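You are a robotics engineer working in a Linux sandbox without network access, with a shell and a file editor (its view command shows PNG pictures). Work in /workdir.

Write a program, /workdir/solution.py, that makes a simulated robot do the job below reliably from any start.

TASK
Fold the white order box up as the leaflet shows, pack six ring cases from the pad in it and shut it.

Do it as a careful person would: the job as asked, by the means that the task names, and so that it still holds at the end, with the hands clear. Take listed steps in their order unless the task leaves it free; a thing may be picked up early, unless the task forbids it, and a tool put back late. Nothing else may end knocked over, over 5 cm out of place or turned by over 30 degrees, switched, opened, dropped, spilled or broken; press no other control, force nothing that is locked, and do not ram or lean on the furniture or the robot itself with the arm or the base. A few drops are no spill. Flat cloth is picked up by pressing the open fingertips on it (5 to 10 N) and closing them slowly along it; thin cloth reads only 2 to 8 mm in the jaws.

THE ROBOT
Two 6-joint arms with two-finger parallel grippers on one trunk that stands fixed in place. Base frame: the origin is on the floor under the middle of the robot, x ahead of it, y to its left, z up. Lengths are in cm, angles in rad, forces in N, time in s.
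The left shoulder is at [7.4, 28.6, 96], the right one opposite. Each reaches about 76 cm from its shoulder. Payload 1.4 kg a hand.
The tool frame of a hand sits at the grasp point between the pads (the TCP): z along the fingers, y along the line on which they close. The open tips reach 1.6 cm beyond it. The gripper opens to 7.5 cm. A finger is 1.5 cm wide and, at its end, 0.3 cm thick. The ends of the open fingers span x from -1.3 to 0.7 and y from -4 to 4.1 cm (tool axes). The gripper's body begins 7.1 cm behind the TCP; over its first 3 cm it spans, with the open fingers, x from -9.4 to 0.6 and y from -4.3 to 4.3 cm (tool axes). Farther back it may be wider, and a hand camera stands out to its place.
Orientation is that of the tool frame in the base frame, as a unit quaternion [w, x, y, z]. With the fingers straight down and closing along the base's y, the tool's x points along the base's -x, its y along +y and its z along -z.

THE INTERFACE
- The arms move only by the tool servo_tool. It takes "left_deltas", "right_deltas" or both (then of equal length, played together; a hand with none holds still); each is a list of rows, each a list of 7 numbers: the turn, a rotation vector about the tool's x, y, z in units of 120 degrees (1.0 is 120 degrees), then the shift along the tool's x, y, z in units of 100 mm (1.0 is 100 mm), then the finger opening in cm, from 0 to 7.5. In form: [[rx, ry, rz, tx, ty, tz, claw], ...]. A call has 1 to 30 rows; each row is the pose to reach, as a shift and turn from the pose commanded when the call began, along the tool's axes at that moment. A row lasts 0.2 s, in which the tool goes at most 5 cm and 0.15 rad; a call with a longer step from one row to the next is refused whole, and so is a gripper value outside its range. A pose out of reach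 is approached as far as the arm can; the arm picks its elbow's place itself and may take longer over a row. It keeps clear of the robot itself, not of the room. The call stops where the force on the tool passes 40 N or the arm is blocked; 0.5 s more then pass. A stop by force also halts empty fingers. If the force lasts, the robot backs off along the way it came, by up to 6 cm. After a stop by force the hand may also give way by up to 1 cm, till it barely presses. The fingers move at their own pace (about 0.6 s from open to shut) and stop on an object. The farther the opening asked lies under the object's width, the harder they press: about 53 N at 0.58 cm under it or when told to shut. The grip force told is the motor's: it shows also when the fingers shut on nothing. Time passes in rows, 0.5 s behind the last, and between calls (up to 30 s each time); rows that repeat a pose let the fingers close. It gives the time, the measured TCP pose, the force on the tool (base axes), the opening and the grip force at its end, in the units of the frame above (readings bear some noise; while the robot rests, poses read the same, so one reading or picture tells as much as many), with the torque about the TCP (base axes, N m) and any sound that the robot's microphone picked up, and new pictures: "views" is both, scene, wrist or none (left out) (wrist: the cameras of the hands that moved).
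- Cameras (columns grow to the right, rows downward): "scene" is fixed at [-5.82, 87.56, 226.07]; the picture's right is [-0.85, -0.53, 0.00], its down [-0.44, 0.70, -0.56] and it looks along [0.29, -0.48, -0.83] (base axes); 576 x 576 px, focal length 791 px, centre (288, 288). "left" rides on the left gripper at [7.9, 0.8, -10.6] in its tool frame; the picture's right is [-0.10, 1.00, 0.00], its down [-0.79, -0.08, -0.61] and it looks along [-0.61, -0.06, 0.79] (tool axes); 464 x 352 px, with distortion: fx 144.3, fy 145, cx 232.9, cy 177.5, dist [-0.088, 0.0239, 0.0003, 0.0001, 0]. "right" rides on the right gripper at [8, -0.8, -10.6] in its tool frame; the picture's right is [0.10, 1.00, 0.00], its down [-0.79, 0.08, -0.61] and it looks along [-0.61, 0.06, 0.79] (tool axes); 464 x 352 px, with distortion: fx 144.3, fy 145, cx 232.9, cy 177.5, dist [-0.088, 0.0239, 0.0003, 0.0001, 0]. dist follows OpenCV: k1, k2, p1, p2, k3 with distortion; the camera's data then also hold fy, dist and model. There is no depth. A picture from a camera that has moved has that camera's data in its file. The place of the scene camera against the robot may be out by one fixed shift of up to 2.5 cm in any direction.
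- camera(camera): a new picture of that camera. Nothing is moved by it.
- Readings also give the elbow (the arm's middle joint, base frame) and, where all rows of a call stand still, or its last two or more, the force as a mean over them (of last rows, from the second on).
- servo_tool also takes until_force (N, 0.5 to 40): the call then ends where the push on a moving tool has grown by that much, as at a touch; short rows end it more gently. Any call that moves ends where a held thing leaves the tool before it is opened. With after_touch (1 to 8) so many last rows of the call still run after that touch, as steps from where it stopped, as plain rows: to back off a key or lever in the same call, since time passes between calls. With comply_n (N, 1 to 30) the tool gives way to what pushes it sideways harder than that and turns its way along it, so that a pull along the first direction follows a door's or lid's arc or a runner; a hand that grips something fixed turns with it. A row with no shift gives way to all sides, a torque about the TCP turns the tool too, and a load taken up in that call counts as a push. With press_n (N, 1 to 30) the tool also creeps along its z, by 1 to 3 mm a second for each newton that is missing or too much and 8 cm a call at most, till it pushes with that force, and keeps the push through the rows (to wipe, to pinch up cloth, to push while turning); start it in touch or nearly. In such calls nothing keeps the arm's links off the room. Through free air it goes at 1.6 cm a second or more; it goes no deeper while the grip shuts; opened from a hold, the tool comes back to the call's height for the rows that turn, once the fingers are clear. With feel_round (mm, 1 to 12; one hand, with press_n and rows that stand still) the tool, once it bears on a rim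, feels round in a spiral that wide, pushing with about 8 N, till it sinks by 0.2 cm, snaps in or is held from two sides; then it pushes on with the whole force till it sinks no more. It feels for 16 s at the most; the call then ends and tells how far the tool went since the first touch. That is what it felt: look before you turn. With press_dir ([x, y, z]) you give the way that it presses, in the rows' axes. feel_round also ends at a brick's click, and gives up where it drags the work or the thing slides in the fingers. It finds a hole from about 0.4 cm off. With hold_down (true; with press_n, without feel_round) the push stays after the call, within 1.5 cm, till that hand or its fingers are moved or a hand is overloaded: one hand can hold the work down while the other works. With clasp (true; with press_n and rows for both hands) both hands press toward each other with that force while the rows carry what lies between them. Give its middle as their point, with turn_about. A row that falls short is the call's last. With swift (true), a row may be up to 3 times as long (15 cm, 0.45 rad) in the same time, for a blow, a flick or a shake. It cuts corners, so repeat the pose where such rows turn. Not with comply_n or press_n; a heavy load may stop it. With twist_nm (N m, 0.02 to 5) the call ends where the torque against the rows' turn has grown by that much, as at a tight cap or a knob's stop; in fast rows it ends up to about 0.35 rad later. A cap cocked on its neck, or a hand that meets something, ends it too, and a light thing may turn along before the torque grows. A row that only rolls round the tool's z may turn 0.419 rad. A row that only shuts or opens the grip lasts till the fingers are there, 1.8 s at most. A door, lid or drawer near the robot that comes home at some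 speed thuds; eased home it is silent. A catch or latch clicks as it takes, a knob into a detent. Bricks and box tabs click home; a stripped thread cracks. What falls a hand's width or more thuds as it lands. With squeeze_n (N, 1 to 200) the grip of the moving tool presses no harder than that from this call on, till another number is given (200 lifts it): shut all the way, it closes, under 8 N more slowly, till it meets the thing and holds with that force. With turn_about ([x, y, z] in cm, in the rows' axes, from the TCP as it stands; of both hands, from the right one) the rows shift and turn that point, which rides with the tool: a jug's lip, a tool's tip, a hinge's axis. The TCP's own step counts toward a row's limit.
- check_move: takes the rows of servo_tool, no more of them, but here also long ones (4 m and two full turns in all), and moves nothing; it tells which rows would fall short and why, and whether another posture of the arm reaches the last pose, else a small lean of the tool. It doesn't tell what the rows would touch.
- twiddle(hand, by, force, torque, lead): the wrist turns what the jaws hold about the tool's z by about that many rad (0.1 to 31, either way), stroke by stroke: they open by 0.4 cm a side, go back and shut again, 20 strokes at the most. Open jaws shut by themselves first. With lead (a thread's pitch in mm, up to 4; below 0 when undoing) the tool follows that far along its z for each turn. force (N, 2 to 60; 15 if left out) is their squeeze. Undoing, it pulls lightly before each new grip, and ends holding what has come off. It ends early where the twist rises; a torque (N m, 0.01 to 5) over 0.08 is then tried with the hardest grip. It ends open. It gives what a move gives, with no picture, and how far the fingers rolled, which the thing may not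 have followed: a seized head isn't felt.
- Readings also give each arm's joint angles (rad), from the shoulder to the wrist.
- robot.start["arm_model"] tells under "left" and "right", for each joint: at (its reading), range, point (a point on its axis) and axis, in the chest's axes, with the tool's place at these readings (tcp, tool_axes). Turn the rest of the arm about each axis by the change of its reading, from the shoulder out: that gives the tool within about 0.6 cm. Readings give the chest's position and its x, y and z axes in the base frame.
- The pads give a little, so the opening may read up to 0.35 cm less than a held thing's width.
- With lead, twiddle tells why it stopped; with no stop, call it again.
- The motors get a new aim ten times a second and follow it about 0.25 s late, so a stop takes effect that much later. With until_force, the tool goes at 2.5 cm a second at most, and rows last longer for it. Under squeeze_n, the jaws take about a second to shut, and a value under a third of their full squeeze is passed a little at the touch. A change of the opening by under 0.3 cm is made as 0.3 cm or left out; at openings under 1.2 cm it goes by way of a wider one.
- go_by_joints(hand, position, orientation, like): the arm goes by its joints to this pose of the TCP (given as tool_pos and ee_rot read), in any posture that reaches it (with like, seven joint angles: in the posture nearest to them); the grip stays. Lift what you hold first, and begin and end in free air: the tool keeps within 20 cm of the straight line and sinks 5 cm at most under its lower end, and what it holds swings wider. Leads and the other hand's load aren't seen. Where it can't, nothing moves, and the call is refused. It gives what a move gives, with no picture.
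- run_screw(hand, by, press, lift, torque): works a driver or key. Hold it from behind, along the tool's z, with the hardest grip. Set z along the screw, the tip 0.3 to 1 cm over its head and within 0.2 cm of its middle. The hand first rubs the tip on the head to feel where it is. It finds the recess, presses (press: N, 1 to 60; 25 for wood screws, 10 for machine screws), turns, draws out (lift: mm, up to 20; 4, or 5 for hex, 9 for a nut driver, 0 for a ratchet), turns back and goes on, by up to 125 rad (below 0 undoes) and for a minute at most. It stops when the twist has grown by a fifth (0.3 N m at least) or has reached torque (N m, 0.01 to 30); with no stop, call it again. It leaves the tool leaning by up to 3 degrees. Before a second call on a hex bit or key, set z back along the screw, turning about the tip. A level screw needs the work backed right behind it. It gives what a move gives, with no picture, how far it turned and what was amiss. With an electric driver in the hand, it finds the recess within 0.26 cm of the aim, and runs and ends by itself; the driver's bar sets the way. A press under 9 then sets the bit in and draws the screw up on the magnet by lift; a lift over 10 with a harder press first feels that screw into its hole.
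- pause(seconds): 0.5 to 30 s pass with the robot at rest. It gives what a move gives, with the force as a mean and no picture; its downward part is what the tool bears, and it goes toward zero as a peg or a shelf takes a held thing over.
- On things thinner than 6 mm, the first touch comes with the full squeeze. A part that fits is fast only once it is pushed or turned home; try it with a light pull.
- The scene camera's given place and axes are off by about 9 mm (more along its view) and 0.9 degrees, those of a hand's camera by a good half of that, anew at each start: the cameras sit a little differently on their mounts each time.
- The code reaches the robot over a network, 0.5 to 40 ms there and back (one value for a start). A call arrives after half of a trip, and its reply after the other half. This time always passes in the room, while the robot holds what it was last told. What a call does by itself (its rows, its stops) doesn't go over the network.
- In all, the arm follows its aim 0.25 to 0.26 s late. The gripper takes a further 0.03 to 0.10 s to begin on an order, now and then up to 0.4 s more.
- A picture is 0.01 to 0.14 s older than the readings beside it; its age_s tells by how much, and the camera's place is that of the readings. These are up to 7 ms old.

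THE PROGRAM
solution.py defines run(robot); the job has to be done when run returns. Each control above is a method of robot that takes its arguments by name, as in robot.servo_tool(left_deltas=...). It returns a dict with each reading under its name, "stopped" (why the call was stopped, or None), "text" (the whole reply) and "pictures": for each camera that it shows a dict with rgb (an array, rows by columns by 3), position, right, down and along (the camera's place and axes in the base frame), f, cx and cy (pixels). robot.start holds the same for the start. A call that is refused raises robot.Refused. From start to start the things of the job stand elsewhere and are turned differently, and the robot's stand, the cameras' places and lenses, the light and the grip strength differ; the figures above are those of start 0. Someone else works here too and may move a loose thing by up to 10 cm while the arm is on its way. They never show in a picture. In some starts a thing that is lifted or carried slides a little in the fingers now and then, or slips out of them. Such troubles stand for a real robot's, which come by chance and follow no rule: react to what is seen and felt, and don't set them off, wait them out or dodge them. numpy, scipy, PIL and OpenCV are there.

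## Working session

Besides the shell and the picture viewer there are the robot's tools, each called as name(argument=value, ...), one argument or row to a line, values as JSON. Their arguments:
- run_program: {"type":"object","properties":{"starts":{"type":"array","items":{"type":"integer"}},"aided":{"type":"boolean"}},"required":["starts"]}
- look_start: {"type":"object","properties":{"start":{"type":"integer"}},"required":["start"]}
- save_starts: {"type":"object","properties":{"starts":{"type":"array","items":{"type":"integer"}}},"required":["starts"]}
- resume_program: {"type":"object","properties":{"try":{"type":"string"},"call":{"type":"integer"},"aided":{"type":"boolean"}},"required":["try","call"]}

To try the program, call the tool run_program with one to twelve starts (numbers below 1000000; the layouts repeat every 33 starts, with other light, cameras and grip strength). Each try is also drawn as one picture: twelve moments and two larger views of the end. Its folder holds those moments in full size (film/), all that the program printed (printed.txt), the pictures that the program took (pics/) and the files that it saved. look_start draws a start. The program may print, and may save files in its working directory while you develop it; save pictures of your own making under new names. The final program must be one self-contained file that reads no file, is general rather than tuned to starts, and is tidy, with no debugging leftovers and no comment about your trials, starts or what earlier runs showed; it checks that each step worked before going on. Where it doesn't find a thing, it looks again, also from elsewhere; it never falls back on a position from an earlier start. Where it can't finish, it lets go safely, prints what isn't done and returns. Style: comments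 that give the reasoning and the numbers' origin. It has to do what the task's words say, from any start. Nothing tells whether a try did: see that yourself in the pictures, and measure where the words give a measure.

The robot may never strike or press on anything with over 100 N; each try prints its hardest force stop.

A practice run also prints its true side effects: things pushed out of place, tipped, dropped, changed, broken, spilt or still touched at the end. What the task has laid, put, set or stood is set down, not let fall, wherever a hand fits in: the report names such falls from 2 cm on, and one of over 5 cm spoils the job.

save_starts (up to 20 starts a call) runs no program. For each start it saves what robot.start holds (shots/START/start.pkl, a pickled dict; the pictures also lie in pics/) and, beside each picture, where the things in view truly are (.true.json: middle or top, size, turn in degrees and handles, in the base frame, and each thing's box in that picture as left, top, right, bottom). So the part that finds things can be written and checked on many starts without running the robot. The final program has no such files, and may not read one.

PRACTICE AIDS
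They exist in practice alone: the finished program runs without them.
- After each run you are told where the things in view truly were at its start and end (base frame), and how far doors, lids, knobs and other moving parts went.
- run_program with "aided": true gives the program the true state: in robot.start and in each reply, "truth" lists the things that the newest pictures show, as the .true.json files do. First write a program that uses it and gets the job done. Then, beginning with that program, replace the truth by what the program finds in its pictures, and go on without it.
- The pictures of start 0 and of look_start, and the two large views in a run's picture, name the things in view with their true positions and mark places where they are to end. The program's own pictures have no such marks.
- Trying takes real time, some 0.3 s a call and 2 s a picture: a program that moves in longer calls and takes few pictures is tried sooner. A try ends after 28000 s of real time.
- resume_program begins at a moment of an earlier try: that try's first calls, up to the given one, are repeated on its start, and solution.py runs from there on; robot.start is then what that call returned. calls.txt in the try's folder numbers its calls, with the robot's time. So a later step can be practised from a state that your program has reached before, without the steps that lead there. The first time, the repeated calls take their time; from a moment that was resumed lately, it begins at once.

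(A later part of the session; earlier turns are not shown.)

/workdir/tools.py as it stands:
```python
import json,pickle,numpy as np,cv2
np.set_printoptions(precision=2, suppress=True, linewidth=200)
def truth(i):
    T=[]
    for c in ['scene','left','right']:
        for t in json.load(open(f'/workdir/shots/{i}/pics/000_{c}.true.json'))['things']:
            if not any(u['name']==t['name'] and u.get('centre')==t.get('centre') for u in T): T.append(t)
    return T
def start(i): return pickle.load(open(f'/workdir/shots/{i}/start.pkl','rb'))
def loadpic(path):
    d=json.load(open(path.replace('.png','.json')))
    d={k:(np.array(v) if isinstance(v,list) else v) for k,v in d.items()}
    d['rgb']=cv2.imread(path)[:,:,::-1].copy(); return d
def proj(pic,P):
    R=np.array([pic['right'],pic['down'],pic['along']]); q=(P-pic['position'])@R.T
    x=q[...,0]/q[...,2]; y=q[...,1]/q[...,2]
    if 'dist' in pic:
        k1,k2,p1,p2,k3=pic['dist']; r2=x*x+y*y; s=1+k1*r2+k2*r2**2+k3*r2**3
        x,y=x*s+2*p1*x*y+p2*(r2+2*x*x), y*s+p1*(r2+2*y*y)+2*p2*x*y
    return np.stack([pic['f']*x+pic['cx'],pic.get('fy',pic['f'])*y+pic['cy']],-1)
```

```bash
cd /workdir && ls && wc -l src/*.py dev.py exp28.py mock.py
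```

```text
__pycache__
coll.py
dev.py
exp17.py
exp18.py
exp19.py
exp20.py
exp21.py
exp22.py
exp23.py
exp24.py
exp25.py
exp26.py
exp27.py
exp28.py
lib.py
mk.sh
mock.py
old
pics
runs
sheet.py
shots
solution.py
src
start0
t20.py
t21.py
t22.py
t23.py
t3.py
tmp
tools.py
vis.py
xlib.py
  244 src/a_core.py
   84 src/b_model.py
  132 src/c_vis.py
  176 src/d_crease.py
   63 src/e_survey.py
  155 src/f_tray.py
   60 src/g_lid.py
  102 dev.py
   40 exp28.py
   50 mock.py
 1106 total
```

```bash
cd /workdir && cat src/a_core.py src/b_model.py
```

```text
"""Fold the white order box, pack six ring cases in it and shut it.

Lengths are in cm, forces in N and angles in degrees, except joint angles and rotation vectors (rad).
"""
import re
from itertools import product

import cv2
import numpy as np
from scipy.optimize import least_squares
from scipy.spatial.transform import Rotation

TABLE = 75.0                                    # height of the table's top
UP = np.array([0.0, 0.0, 1.0])
TIP = np.array([-0.3, 0.0, 1.6])                # middle between the fingers' ends, in tool axes
OPEN = 7.5


class Trouble(Exception):
    """A step that did not work and cannot be made good."""


class OutOfReach(Trouble):
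    """A pose that the arm cannot take."""


def sin(degrees):
    return np.sin(np.radians(degrees))


def cos(degrees):
    return np.cos(np.radians(degrees))


def unit(v):
    return np.asarray(v, float) / np.linalg.norm(v)


def turn(vector):
    return Rotation.from_rotvec(vector).as_matrix()


def turn_of(R):
    return Rotation.from_matrix(R).as_rotvec()


def yawed(degrees):
    return turn(np.radians(degrees) * UP)


def wrapped(degrees):
    return (degrees + 180) % 360 - 180


def tool_axes(along, closing):
    """Orientation with the fingers pointing `along` and closing as nearly along `closing` as they can."""
    z = unit(along)
    y = unit(closing - z * (z @ closing))
    return np.column_stack([np.cross(y, z), y, z])


# ---------------------------------------------------------------------------------------------- arms

class Arm:
    """Closed-form model of one arm (lengths from robot.start["arm_model"]) and its calibration.

    A waypoint is an array of the six joint angles, as the motors read them, and the finger opening.
    """
    LOW = np.array([-2.583, -1.536, 0.45, -1.536, 0.035, -2.059])     # the elbow is kept off full stretch
    HIGH = np.array([3.019, 2.059, 3.054, 1.536, 3.107, 2.059])
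    STIFFNESS = np.array([7500, 7500, 7500, 1000, 1000, 1000.0])      # N cm per rad, measured by pressing
    UPPER, FORE, BEND = 26.4, 25.23, 0.2402

    def __init__(self, name, start):
        self.name = name
        self.side = 1 if name == 'right' else -1
        self.root = np.array([6.0, -30.0 * self.side, 96.0])
        self.offsets = np.zeros(6)              # true joint angles less the readings
        self.shift = np.zeros(3)                # true place of the arm less the nominal one
        self.mount = np.zeros(6)                # turn and shift of the camera on its mount, in tool axes
        self.read(start)
        self.sent = np.r_[self.q, min(OPEN, self.width)]      # the waypoint that the robot aims at
        self.lost = False                       # whether a stop has left that aim in doubt

    def read(self, reply):
        self.q = np.delete(reply[self.name + '_joint angles'], 2)     # the third reading is a dummy
        self.width = reply[self.name + '_gripper_width']
        self.grip = reply[self.name + '_grasp_force']
        self.force = np.array(reply[self.name + '_ft_force'])
        w, x, y, z = reply[self.name + '_ee_rot']
        self.reading = np.array(reply[self.name + '_tool_pos']), Rotation.from_quat([x, y, z, w]).as_matrix()

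    def forward(self, q):
        """Nominal TCP position, tool axes and Jacobian at joint angles q."""
        azimuth = self.side * q[0]
        out = np.array([np.cos(azimuth), np.sin(azimuth), 0])
        across = np.cross(UP, out)

        def link(angle):
            return out * np.sin(angle) + UP * np.cos(angle)

        shoulder = self.root + 2 * out
        elbow = shoulder + self.UPPER * link(q[1])
        wrist = elbow + self.FORE * link(q[1] + q[2] - self.BEND)
        stem = link(q[1] + q[2] + q[3])
        centre = wrist + 7.4 * stem
        x0 = np.cross(across, stem)
        swing = self.side * (np.pi / 2 - q[4])
        z = stem * np.cos(swing) + across * np.sin(swing)
        x = x0 * np.cos(self.side * q[5]) + np.cross(z, x0) * np.sin(self.side * q[5])
        p = centre + 4.4 * x + 16.64 * z
        axes = np.array([self.side * UP, across, across, across, self.side * x0, self.side * z])
        points = np.array([self.root, shoulder, elbow, wrist, centre, centre])
        return p, np.column_stack([x, np.cross(z, x), z]), np.c_[np.cross(axes, p - points), axes].T

    def inverse(self, p, R):
        """Nominal joint angles for a TCP pose; NaN where the pose is too far."""
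        centre = p - 4.4 * R[:, 0] - 16.64 * R[:, 2] - self.root
        azimuth = np.arctan2(centre[1], centre[0])
        out = np.array([np.cos(azimuth), np.sin(azimuth), 0])
        across = np.cross(UP, out)
        z = R[:, 2]
        pitch = np.arctan2(z @ out, z[2]) % (2 * np.pi)
        stem = out * np.sin(pitch) + UP * np.cos(pitch)
        wrist = centre - 7.4 * stem
        r, h = wrist @ out - 2, wrist[2]
        c = (r * r + h * h - self.UPPER ** 2 - self.FORE ** 2) / (2 * self.UPPER * self.FORE)
        if abs(c) > 1:
            return np.full(6, np.nan)
        fold = np.arccos(c)
        raised = np.arctan2(r, h) - np.arctan2(self.FORE * np.sin(fold), self.UPPER + self.FORE * c)
        x0 = np.cross(across, stem)
        return np.array([self.side * azimuth, raised, fold + self.BEND, pitch - raised - fold - self.BEND,
                         np.pi / 2 - self.side * np.arcsin(np.clip(z @ across, -1, 1)),
                         self.side * np.arctan2(R[:, 0] @ np.cross(z, x0), R[:, 0] @ x0)])

    def slack(self, waypoint):
        """How far (rad) a waypoint keeps off the joints' limits; below 0 it is out of reach."""
        q = waypoint[:6]
        return -1.0 if np.isnan(q).any() else min((q - self.LOW).min(), (self.HIGH - q).min())

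    def tip(self, q=None):
        """True middle between the fingers' ends, and true tool axes."""
        p, R, _ = self.forward((self.q if q is None else q[:6]) + self.offsets)
        return p + self.shift + R @ TIP, R

    def aim(self, tip, R, opening, push=None, at=None):
        """Waypoint that truly puts the fingers' ends at `tip`, pushing with the force `push` at the point `at`.

        The joints are springs, so a force is made by commanding each joint past its place by torque / stiffness.
        """
        p = tip - R @ TIP
        q = self.inverse(p - self.shift, R)
        if push is not None and not np.isnan(q).any():
            lever = (tip if at is None else at) - p
            q = q + self.forward(q)[2].T @ np.r_[push, np.cross(lever, push)] / self.STIFFNESS
        return np.r_[q - self.offsets, opening]


class Rig:
    """The robot: plays waypoints on one arm or both and keeps the readings."""

    def __init__(self, robot):
        self.robot = robot
        self.left, self.right = self.arms = [Arm(name, robot.start) for name in ('left', 'right')]
        self.reply = robot.start

    def take(self, reply):
        self.reply = reply
        for arm in self.arms:
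            arm.read(reply)
        return reply

    @staticmethod
    def rows_between(arm, a, b):
        """Rows needed from waypoint a to b: a row may go 5 cm and 0.15 rad."""
        steps = np.linspace(a[:6], b[:6], 5)
        poses = [arm.forward(q)[:2] for q in steps]
        pace = max(max(np.linalg.norm(p1 - p0) / 4.6, np.linalg.norm(turn_of(R0.T @ R1)) / 0.14)
                   for (p0, R0), (p1, R1) in zip(poses, poses[1:]))
        return max(1, int(np.ceil(4 * pace)))

    @staticmethod
    def rows(arm, way):
        """Waypoints as the robot takes them: turns and shifts from its present aim, in the tool's axes."""
        p0, R0, _ = arm.forward(arm.sent)
        poses = [arm.forward(w) for w in way]
        return {arm.name + '_deltas': [[*(turn_of(R0.T @ R) / np.radians(120)).tolist(), *(R0.T @ (p - p0) / 10).tolist(),
                                        float(np.clip(w[6], 0, OPEN))] for w, (p, R, _) in zip(way, poses)]}

    def clear(self, arm, way, slack=0.03):
        """Whether an arm can take these waypoints without meeting its limits, the trunk or the other arm."""
        if min(map(arm.slack, way)) < slack:
            return False
        some = list(np.linspace(arm.sent, way[0], 4)[1:-1]) + [way[i] for i in np.linspace(0, len(way) - 1, 12).astype(int)]
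        return 'fall short' not in self.robot.check_move(**self.rows(arm, some))['text']

    def steps(self, arm, way):
        return [w for a, b in zip([arm.sent, *way], way) for w in np.linspace(a, b, self.rows_between(arm, a, b) + 1)[1:]]

    def move(self, arm, *way, **options):
        """Take an arm through waypoints. True if it got to the end."""
        if min(map(arm.slack, way)) < -0.03:
            raise OutOfReach(f'the {arm.name} hand cannot reach')
        steps, slides = self.steps(arm, way), 0
        while steps:
            part, steps = steps[:30], steps[30:]
            reply = self.take(self.robot.servo_tool(**self.rows(arm, part), **options))
            arm.sent = part[-1]
            if reply['stopped'] or 'out of reach' in reply['text']:
                log('   STOP', why(self))
                self.after_stop(arm)
                slides += 1
                if 'left the tool' not in str(reply['stopped']) or slides > 4:
                    return False
                # Card that slides between the fingers ends a call as if it were lost. Here it is meant to slide.
                row = int(re.search(r'stopped in row (\d+)', reply['text'])[1])
                steps = self.steps(arm, part[row - 1:] + steps)
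        return True

    def after_stop(self, arm):
        """After a stop both arms aim at about where they are. The other one may have been pressing, and does so again."""
        other = self.left if arm is self.right else self.right
        aim = other.sent
        for each in self.arms:
            each.sent, each.lost = np.r_[each.q, each.sent[6]], True
        if abs(aim - other.sent).max() > 0.05:
            self.take(self.robot.servo_tool(**self.rows(other, self.steps(other, [aim]))))
            other.sent = aim

    def fly(self, arm, *way):
        """A move that ends in free air. Rows are relative, so an aim that is in doubt is set anew there."""
        self.move(arm, *way)
        if arm.lost or abs(arm.q - way[-1][:6]).max() > 0.05:
            p, R, _ = arm.forward(way[-1])
            x, y, z, w = Rotation.from_matrix(R).as_quat()
            before = arm.q - way[-1][:6]
            self.take(self.robot.go_by_joints(hand=arm.name, position=p.tolist(), orientation=[w, x, y, z],
                                              like=np.insert(way[-1][:6], 2, 0).tolist()))
            log('   resync', arm.name, before.round(3), (arm.q - way[-1][:6]).round(3), self.reply['t'])
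            arm.sent, arm.lost = np.r_[way[-1][:6], arm.sent[6]], False

    def picture(self, name):
        return self.robot.camera(camera=name)['pictures'][name]


# ----------------------------------------------------------------------------------------------- box
# Box axes: origin on the table under the middle of the floor panel, Y toward the lid, z up. The left side is at -X.
# The blank's outline and creases were measured in rectified pictures of it.

CARD = 0.3
SIDE_X, EAR_Y, FRONT_Y, TOP_Y, INNER_Y, INNER_END = 10.15, 7.82, -8.16, -13.05, -13.75, -18.55
BACK_Y, LID_Y, FLAP_Y, FLAP_END, WING_X = 8.16, 12.96, 28.35, 32.35, 9.76
SIDE_WIDTH, WING_WIDTH = 4.93, 4.14


def mirrored(points):
    return [(-x, y) for x, y in points][::-1]


def box_panels():
    """name: (parent, a point of its crease, the crease's axis, outline), all as the blank lies flat."""
    def both(points):
        return points + mirrored(points)

    table = {
        'floor': (None, (0, 0), (1, 0), both([(SIDE_X, FRONT_Y), (SIDE_X, BACK_Y)])),
        'front wall': ('floor', (0, FRONT_Y), (-1, 0), both([(10.3, TOP_Y), (10.3, FRONT_Y)])),
        'wall top': ('front wall', (0, TOP_Y), (-1, 0), both([(9.9, INNER_Y), (9.9, TOP_Y)])),
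        'inner wall': ('wall top', (0, INNER_Y), (-1, 0), both(
            [(3.85, INNER_END), (3.95, -18.85), (7.2, -18.85), (7.3, INNER_END), (9.6, INNER_END), (9.9, INNER_Y)])),
        'back wall': ('floor', (0, BACK_Y), (1, 0), both([(10.2, BACK_Y), (10.2, LID_Y)])),
        'lid': ('back wall', (0, LID_Y), (1, 0), both([(WING_X, LID_Y), (WING_X, FLAP_Y)])),
        'lid flap': ('lid', (0, FLAP_Y), (1, 0), both([(9.22, FLAP_Y), (8.1, FLAP_END)])),
    }
    edge = SIDE_X + SIDE_WIDTH
    for hand, s in (('left', -1), ('right', 1)):
        mine = list if s > 0 else mirrored
        side = hand + ' side'
        table[side] = ('floor', (s * SIDE_X, 0), (0, -s),
                       mine([(SIDE_X, -EAR_Y), (edge, -EAR_Y), (edge, EAR_Y), (SIDE_X, EAR_Y)]))
        table[hand + ' front ear'] = (side, (0, -EAR_Y), (-1, 0), mine(
            [(10.55, -14.0), (13.95, -14.0), (14.9, -12.0), (14.9, -EAR_Y), (10.55, -EAR_Y)]))
        table[hand + ' back ear'] = (side, (0, EAR_Y), (1, 0), mine(
            [(10.55, EAR_Y), (14.9, EAR_Y), (14.9, 11.4), (13.95, 13.35), (10.55, 13.35)]))
        table[hand + ' lid wing'] = ('lid', (s * WING_X, 0), (0, -s), mine(
            [(WING_X, 13.6), (11.2, 14.2), (12.2, 15.3), (13.9, 18.2), (13.9, 26.0), (WING_X, 27.6)]))
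    return {name: (parent, np.array([*point, CARD / 2]), np.array([*axis, 0.0]), np.array(outline, float))
            for name, (parent, point, axis, outline) in table.items()}


PANELS = box_panels()


class Box:
    """Where the box is and how far each crease is folded."""

    def __init__(self, x, y, yaw, angles=None):
        self.x, self.y, self.yaw = x, y, yaw
        self.angles = dict.fromkeys(PANELS, 0.0) | (angles or {})

    @property
    def axes(self):
        return yawed(self.yaw)

    def at(self, X, Y, z=0.0):
        """A point given in box axes, in the base frame."""
        return self.axes @ [X, Y, z] + [self.x, self.y, TABLE]

    def local(self, point):
        return (point - np.array([self.x, self.y, TABLE])) @ self.axes

    def panel_poses(self):
        """For each panel, the turn and shift that take its flat coordinates to the base frame."""
        poses = {'floor': (self.axes, self.at(0, 0))}
        for name, (parent, point, axis, _) in PANELS.items():
            if parent:
                R, (Rp, tp) = turn(axis * np.radians(self.angles[name])), poses[parent]
                poses[name] = Rp @ R, Rp @ (point - R @ point) + tp
        return poses


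def within(outline, xy):
    """Which of the points xy lie inside a polygon."""
    x, y = xy[:, :1], xy[:, 1:2]
    a, b = outline, np.roll(outline, -1, 0)
    crossing = (b[:, 0] - a[:, 0]) * (y - a[:, 1]) / (b[:, 1] - a[:, 1] + 1e-12) + a[:, 0]
    return (((a[:, 1] > y) != (b[:, 1] > y)) & (x < crossing)).sum(1) % 2 == 1
```

```bash
cd /workdir && cat src/d_crease.py src/f_tray.py
```

```text
# ------------------------------------------------------------------------------------------- creases

INNER, MIDDLE, OUTER = 1, 0, -1
DOWN = np.diag([-1.0, 1.0, -1.0])               # fingers down, the camera on the robot's side
CAMERA, CAMERA_AXIS = np.array([7.9, 0, -10.6]), np.array([-0.61, 0, 0.79])       # in tool axes

# name: middle of the crease, the way out along the flat panel, the panel's width, and the room along the crease
LEVEL_CREASES = {
    'left side': ((-SIDE_X, 0), (-1, 0), SIDE_WIDTH, 5), 'right side': ((SIDE_X, 0), (1, 0), SIDE_WIDTH, 5),
    'left lid wing': ((-WING_X, 22), (-1, 0), WING_WIDTH, 2), 'right lid wing': ((WING_X, 22), (1, 0), WING_WIDTH, 2),
    'lid flap': ((0, FLAP_Y), (0, 1), FLAP_END - FLAP_Y, 4),
    'inner wall': ((0, INNER_Y), (0, -1), INNER_Y - INNER_END, 2),
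    'front wall': ((0, FRONT_Y), (0, -1), FRONT_Y - INNER_END, 3),
    'back wall': ((0, BACK_Y), (0, 1), FLAP_Y - BACK_Y, 3)}


class Crease:
    """Poses of a hand in the upright plane across a level crease.

    u runs from the crease out along the flat panel, z up from the table. The fingers close in that plane.
    A positive lean lifts the outer finger: the hand's body leans in over the box.
    """

    def __init__(self, arm, box, name, flip, along=0.0, slant=0.0):
        self.arm, self.box, self.name, self.flip, self.along, self.slant = arm, box, name, flip, along, slant
        self.middle, self.way_out, self.width, _ = LEVEL_CREASES[name]

    @property
    def out(self):
        return self.box.axes @ [*self.way_out, 0]

    @property
    def origin(self):
        return self.box.at(*self.middle) + self.along * np.cross(UP, self.out)

    @property
    def angle(self):
        return self.box.angles[self.name]

    def pose(self, u, z, lean, gap, finger=INNER, press=0.0, on=None, inward=0.0):
        """Waypoint with the end of `finger` at (u, z), pushing down and inward through the finger `on`."""
        out = self.out
        closing = out * cos(lean) + UP * sin(lean)
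        R = tool_axes(out * sin(lean) - UP * cos(lean), self.flip * closing) @ turn([0, -np.radians(self.slant), 0])
        middle = self.origin + out * u + UP * z + closing * finger * gap / 2
        at = middle - closing * (finger if on is None else on) * (gap + CARD) / 2
        return self.arm.aim(middle, R, gap, -press * UP - inward * out, at)

    def now(self):
        """u and z of the inner finger's end, and the lean, as read."""
        middle, R = self.arm.tip()
        closing = self.flip * R[:, 1]
        inner = middle - closing * self.arm.width / 2 - self.origin
        return inner @ self.out, inner[2], np.degrees(np.arcsin(closing[2]))

    def hover(self):
        return self.pose(1, 9, 0, OPEN, MIDDLE)

    def most_lean(self, limit=40):
        """How far the hand can lean in over this crease; below 0 if it cannot work here at all."""
        if min(map(self.arm.slack, (self.hover(), self.pose(0, CARD, -1, 6, press=21, inward=3)))) < 0.02:
            return -1
        for lean in range(2, limit + 1, 2):
            if min(self.arm.slack(self.pose(-3.5 * sin(lean), 3.5 * cos(lean), lean, 0, press=4)),
                   self.arm.slack(self.pose(0, CARD, lean, 4.5, press=21))) < 0.02:
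                return lean - 2
        return limit


def best_crease(arm, box, name):
    """The place along a crease, and the way round for the hand, that leave the arm the most freedom."""
    room = LEVEL_CREASES[name][3]
    options = [Crease(arm, box, name, flip, along) for flip in (1, -1) for along in (-room, 0, room)]
    return max(options, key=lambda c: c.most_lean(58) + 10 * min(arm.slack(c.hover()), 0.3) - 0.1 * abs(c.along))


def lift(rig, c, lean=2.5, press=21.0):
    """Start a flat panel: pinch it between its edge and a fingertip pressed on it, and tip it up.

    The pinch is only as hard as the pressed fingertip's friction, hence the firm press and the push inward.
    """
    edge = c.width * cos(c.angle)
    wide, tight, top = edge + 1.2, edge - 0.5, c.most_lean(50)

    def astride(z, gap, share=0.0):
        tilt = lean - np.degrees(np.arcsin(CARD / gap))       # one finger stands on the card, one beside it
        return c.pose(edge + 0.9 - (wide - gap) / 2, z, tilt, gap, OUTER, share * press, 0.3, 3 * (share > 0))

    if rig.move(c.arm, *[astride(z, wide) for z in (2.5, 1.5, 1.5, 0.7, 0.1)],
                *[astride(0, wide, share) for share in (0.35, 0.7, 1, 1)], *[astride(0, tight, 1)] * 3):
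        u, _, tilt = c.now()
        log('  lift g', c.arm.grip, u, tilt)
        hold = edge - c.arm.width               # from the crease to the inner finger

        def raised(angle, gap, force):
            return c.pose(u + hold * (cos(angle) - 1) - CARD / 2 * sin(angle),
                          hold * sin(angle) + CARD / 2 * (1 + cos(angle)), angle + tilt, gap, press=force)

        rig.move(c.arm, *[raised(a, tight, press) for a in [*np.arange(1, top, 7), *[top] * 4]],
                 raised(top, tight + 1, press / 3), c.pose(u - 0.5, 1.2, top / 2, OPEN))
    rig.fly(c.arm, c.pose(-1.5, 2.5, 0, OPEN), c.hover())


def clamp(rig, c, bite=3.6):
    """Close the fingers on a raised panel so that it stands up between them. Gives the fingers' height."""
    L, angle = c.width, c.angle
    edge, bite = L * cos(angle), min(L * sin(angle), L - 1.3, bite)
    middle = max(edge - 2.95, 0.5 * edge)       # the outer finger comes down 0.8 cm or more outside the edge
    if angle < 35:                              # a low edge needs the fingers right down on the table
        way = [c.pose(middle, z, -3, OPEN, MIDDLE) for z in (4, 1.5, 0.8, 0.2)]
        way += [c.pose(middle, CARD / 2, -3, OPEN, MIDDLE, press) for press in (3.5, 7, 10)]
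        way += [c.pose(edge - gap, CARD, -2.3, gap, press=10, on=0.3) for gap in (6, 5)]
    else:
        low = max(0.6, L * sin(angle) - bite)
        way = [c.pose(middle, low + z, 0, OPEN, MIDDLE) for z in (4.4, 2, 0.5, 0)]
        way += [c.pose(edge + CARD / 2, low, 0, gap, OUTER) for gap in (6, 5)]
    for gap in (4.4, 3.8, 3.2, 2.6, 2.1, 1.7, 1.3, 0.9, 0.6, 0.3):
        # The edge stays where it met the outer pad, so the hand rises as the panel does.
        up = max(angle, np.degrees(np.arctan2(bite + CARD, gap - CARD)))
        way += [c.pose(L * cos(up) + CARD / 2, max(0, L * sin(up) - bite), 0, gap, OUTER, 5 * (angle < 35), INNER)]
    way += [c.pose(0, L - bite + 0.6 * (angle < 35), 0, 0)] * 3 + [c.pose(0, L - bite, 0, 0)]
    rig.move(c.arm, *way) or rig.move(c.arm, *way[-6:])
    return L - bite


def unclamp(rig, c, height):
    """Let the panel spring back between the opening fingers, following it so that it doesn't shove the box."""
    way = []
    for angle in np.linspace(90, max(c.angle, 48), 5):
        gap = CARD + max(0, c.width * sin(angle) - height) * cos(angle) / sin(angle)
        way += [c.pose(c.width * cos(angle) + CARD / 2, height, 0, gap, OUTER)]
    edge = c.width * cos(angle)
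    rig.fly(c.arm, *way, *[c.pose(edge + u, height, 0, gap, OUTER) for u, gap in ((0.6, 4), (1.2, 6), (1.2, 6))], c.hover())


def overbend(rig, c):
    """Fold a raised panel right over onto the card, since a crease springs back to 0.57 of its angle.

    The jaws lean it in as far as the wrist allows. Then they open a little and the outer fingertip presses it
    down, steeply enough for friction to keep the box in place. The same way leads back.
    """
    height, most = clamp(rig, c, 1.5), c.most_lean(54)
    leaning = [c.pose(-height * sin(a), height * cos(a), a, 0, press=a / 15) for a in np.linspace(0, most, 8)]
    trace(rig, c, leaning, 8)
    u, z, lean = c.now()
    r = min(z / cos(lean), height)              # from the crease to the fingertips, as the panel truly sits
    hinge = u + r * sin(lean)
    log('  r', r, 'hinge', hinge)

    def at(angle, lean, force):
        gap = 0 if angle <= 90 + lean else CARD + 0.2 + (c.width - r) * sin(angle - 90 - lean)
        return c.pose(hinge + r * cos(angle), CARD / 2 + r * sin(angle), lean, gap, OUTER, force, inward=force / 10)

    way = [at(90 + most, most, 7), at(90 + most, most, 9), at(100 + most, most, 10), at(158, most, 11)]
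    if 'side' in c.name:                        # its ears meet the card at 147 degrees
        flat = at(170, most, 12)
    else:                                       # upright, the inner finger is out of the panel's way
        way += [at(160, 0.7 * most, 11), at(165, 0.45 * most, 12), at(171, 0.2 * most, 12)]
        flat = at(179, 0.1 * most, 14)
    trace(rig, c, way + [flat] * 8 + way[::-1] + leaning[::-1], 3)
    c.box.angles[c.name] = 92
    unclamp(rig, c, height)


def carry(rig, c, x, y, yaw):
    """Take the box by a side wall and slide it to a new place."""
    height, box = clamp(rig, c), c.box
    start, change = np.array([box.x, box.y, box.yaw]), np.array([x - box.x, y - box.y, wrapped(yaw - box.yaw)])
    way = []
    for share in np.r_[np.linspace(0, 1, 3 + int(max(abs(change * [1, 1, 0.4])))), 1, 1]:
        box.x, box.y, box.yaw = start + share * change
        way += [c.pose(0, height + 0.6, 0, 0)]  # raised a little, the card drags less
    rig.move(c.arm, *way)
    unclamp(rig, c, height)


# ---------------------------------------------------------------------------------------------- tray

# Points on the four edges of the wedge that the shut fingers form, from TIP in tool axes.
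WEDGE = np.array([[x, y * (0.3 + 0.27 * h), -h] for h in np.arange(0, 5, 0.1) for x in (0.8, -0.6 - 1.1 * h)
                  for y in (1, -1)])


def hand_axes(box, over_x, over_y, plate):
    """Fingers down, the body leaning over toward the box's +X and +Y, the broad side toward the azimuth `plate`."""
    along = -box.axes @ [np.tan(np.radians(over_x)), np.tan(np.radians(over_y)), 1]
    return tool_axes(along, np.cross(box.axes @ [cos(plate), sin(plate), 0], along))


def first_clear(rig, arm, ways):
    for way in ways:
        if rig.clear(arm, way):
            return way
    raise OutOfReach(f'the {arm.name} hand cannot reach')


class Hold:
    """One hand's shut fingers press the card on the table while the other hand works."""

    def __init__(self, rig, arm, spot, orientations):
        def way(R):
            # The robot calls an arm blocked when it is some 11 cm short of its aim, so a soft posture presses less.
            give = np.linalg.norm(arm.forward(arm.aim(spot, R, 0, -UP))[0] - arm.forward(arm.aim(spot, R, 0))[0])
            return ([arm.aim(spot + z * UP, R, 0) for z in (10, 6, 3, 1.5, 0.8, 0.3)] +
                    [arm.aim(spot, R, 0, -f * UP) for f in np.linspace(0, min(22, 9.3 / give), 6)])

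        self.rig, self.arm, self.way = rig, arm, first_clear(rig, arm, map(way, orientations))

    def __enter__(self):
        self.rig.fly(self.arm, self.way[0])
        self.rig.move(self.arm, *self.way[1:])
        return self

    def __exit__(self, *trouble):
        self.rig.fly(self.arm, *self.way[-3::-2], self.way[0])


def hold_floor(rig, arm, box):
    """Press the floor panel, at its front with the right hand or at its back with the left one."""
    s = -arm.side
    return Hold(rig, arm, box.at(-1, 5 * s, CARD),
                (hand_axes(box, x, y * s, plate) for y in (20, 30, 40) for x in (-5, -15, -25, -35) for plate in (0, -40 * s)))


def fold_ear(rig, arm, box, name, top=150):
    """Push an ear round with the shut fingertips, far past square since it springs back.

    The hand leans out past the ear's end, to push low and far from the crease. A push on the top edge would
    bend the side wall in past upright, and the ear's lower corner would jam on the floor.
    """
    side, _, _, outline = PANELS[name]
    start, standing, signs = box.angles[name], box.angles[side], np.sign(outline[0])
    spot = signs * [SIDE_X + 1.8, EAR_Y + 3.6]
    angles = np.r_[np.arange(start - 20, top, 8), [top] * 10, np.linspace(top, 0.6 * top - 15, 6)]
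    sides = standing + np.interp(angles, [start, start + 20, 90, 150], [0, 8, 4, -6])
    poses = [Box(box.x, box.y, box.yaw, {name: a, side: s}).panel_poses()[name] for a, s in zip(angles, sides)]

    def way(R):
        tips, pushes = [], []
        for angle, (face, t) in zip(angles, poses):
            wedge = WEDGE @ R.T @ face + [*spot, 0]
            touching = max(wedge[within(outline, wedge)], key=lambda p: p[2])
            tips += [face @ [*spot, -touching[2]] + t]
            moment = np.interp(angle - start, [-1, 0, 20, 150], [0, 2, 6, 10])
            pushes += [face[:, 2] * moment / max(2.5, abs(touching[1]) - EAR_Y)]
        return ([arm.aim(tips[0] * [1, 1, 0] + (TABLE + z) * UP, R, 0) for z in (10, 6)] +
                [arm.aim(tip, R, 0, push) for tip, push in zip(tips, pushes)] +
                [arm.aim(tips[-1] * [1, 1, 0] + (TABLE + z) * UP, R, 0) for z in (6, 10)])

    s = signs[1]
    options = (product((-30, -40, -20, -50), (40, 30), (35, 60)) if signs[0] > 0 else
               product((0, 10, -10), (40, 30, 20), (60, 90, 45)))
    first, *rest = first_clear(rig, arm, (way(hand_axes(box, x, y * s, plate * s)) for x, y, plate in options))
    rig.fly(arm, first)
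    return trace2(rig, arm, box, rest, 3)


def front_way(rig, arm, box, poses, places):
    """Waypoints at the front wall, for the first of the hand's places and slants that has them all in reach."""
    for along, slant in places:
        c = Crease(arm, box, 'front wall', -1, along, slant)
        way = poses(c)
        if rig.clear(arm, way):
            log('front', along, slant)
            rig.fly(arm, way[0])
            return c, way[1:]
    raise OutOfReach('the front wall is out of reach')


def raise_front(rig, arm, box):
    """Lift the free edge of the front strip on the outer pad and carry it up to the ears."""
    def poses(c):
        L = c.width

        def at(u, z, press=0.0, inward=0.0):
            return c.pose(u, z, -35, 4, OUTER, press, None, inward)

        way = [at(L + 1.5, z) for z in (10, 5, 2.5, 1.2, 0.5, 0.3)] + [at(u, 0.3) for u in (L + 0.5, L - 0.5)]
        way += [at(r * cos(a), 0.3 + r * sin(a), -2 * cos(a), 1.5 + 1.5 * sin(a))
                for a, r in zip(np.linspace(0, 105, 16), np.linspace(L - 1.2, 8, 16))]
        return way + [way[-1]] * 8 + [at(u, z) for u, z in ((0, 8), (2, 8), (4, 8), (6, 8), (8, 12))]

    c, way = front_way(rig, arm, box, poses, ((along, slant) for slant in range(0, 45, 5) for along in (0, -3)))
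    return trace(rig, c, way, 30)


def roll_front(rig, arm, box):
    """Turn the inner wall over and down with the inner fingertip and pinch it to the front wall.

    The fingertip has to stay on the wall's face: were the wall's end to get onto the pad, it would jam there.
    The hand slants toward the robot to leave the other one room on the wall's top.
    """
    def poses(c):
        way = [c.pose(u, z, lean, gap, press=press, inward=inward) for u, z, lean, gap, press, inward in (
            (8, 11, -40, 5, 0, 0), (8, 7.5, -40, 5, 0, 0), (6, 7.6, -40, 5, 0, 0), (4, 8, -40, 5, 0, 1),
            (2, 8.5, -40, 5, 0, 2), (0.5, 8.9, -40, 5, 0, 3), (-0.6, 8.9, -40, 6, 0, 3), (-1.6, 8.7, -40, 6, 1, 3),
            (-2.4, 8.3, -38, 6, 2, 2.5), (-3, 7.7, -33, 5.6, 3, 2), (-3.3, 6.8, -26, 5, 4.5, 1),
            (-3.3, 5.8, -18, 4.6, 5.5, 0), (-3.1, 4.8, -10, 4, 6, 0), (-2.8, 3.8, -4, 3.5, 7, 0),
            *[(-2.6, 2.4, 0, 3.1, 9, 0)] * 3)]
        return way + [c.pose(0.3, 2, 0, gap, OUTER, press) for gap, press in
                      ((2.6, 11), (2.2, 12), (1.8, 12), (1.8, 12), (1.8, 4), (1, 2), (1, 2))]

    c, way = front_way(rig, arm, box, poses, ((-7, 20), (-5, 20), (-4, 25), (-7, 30), (-3, 30), (-5, 35), (-3, 20)))
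    trace(rig, c, way, 30)
    return c


def press_tabs(rig, arm, c):
    """Press on the pinched wall's top until its tabs click into the floor, which takes about 20 N."""
    box = c.box
    Y = FRONT_Y - c.now()[0] - 0.3              # the ridge is next to the pinching hand's inner finger

    def way(X, over_x, over_y):
        spot, R = box.at(X, Y, 5.4), hand_axes(box, over_x, over_y, 60)
        return ([arm.aim(spot + z * UP, R, 0) for z in (4, 2, 1, 0.3)] +
                [arm.aim(spot, R, 0, -f * UP) for f in (4, 10, 16, 21, 25, 28)])

    rig.fly(arm, arm.aim(box.at(7, 3, 11), hand_axes(box, 10, 10, 60), 0))
    down = first_clear(rig, arm, (way(X, 10, over_y) for over_y in (0, 10, 20) for X in (5, 7, 8.5)))
    rig.fly(arm, down[0])
    rig.move(arm, *down[1:])
    clicked = 'click' in rig.reply['text']
    rig.fly(arm, *down[-3::-2], down[0], arm.aim(box.at(7, 3, 12), hand_axes(box, 10, 10, 60), 0))
    return clicked


def let_go_front(rig, c):
    rig.fly(c.arm, *[c.pose(u, z, lean, gap, OUTER) for u, z, lean, gap in
                     ((0.5, 2.5, 0, 2), (1, 3, 0, 3.5), (1.5, 5, -10, 6), (3, 9, -20, OPEN), (5, 13, -20, OPEN))])
```

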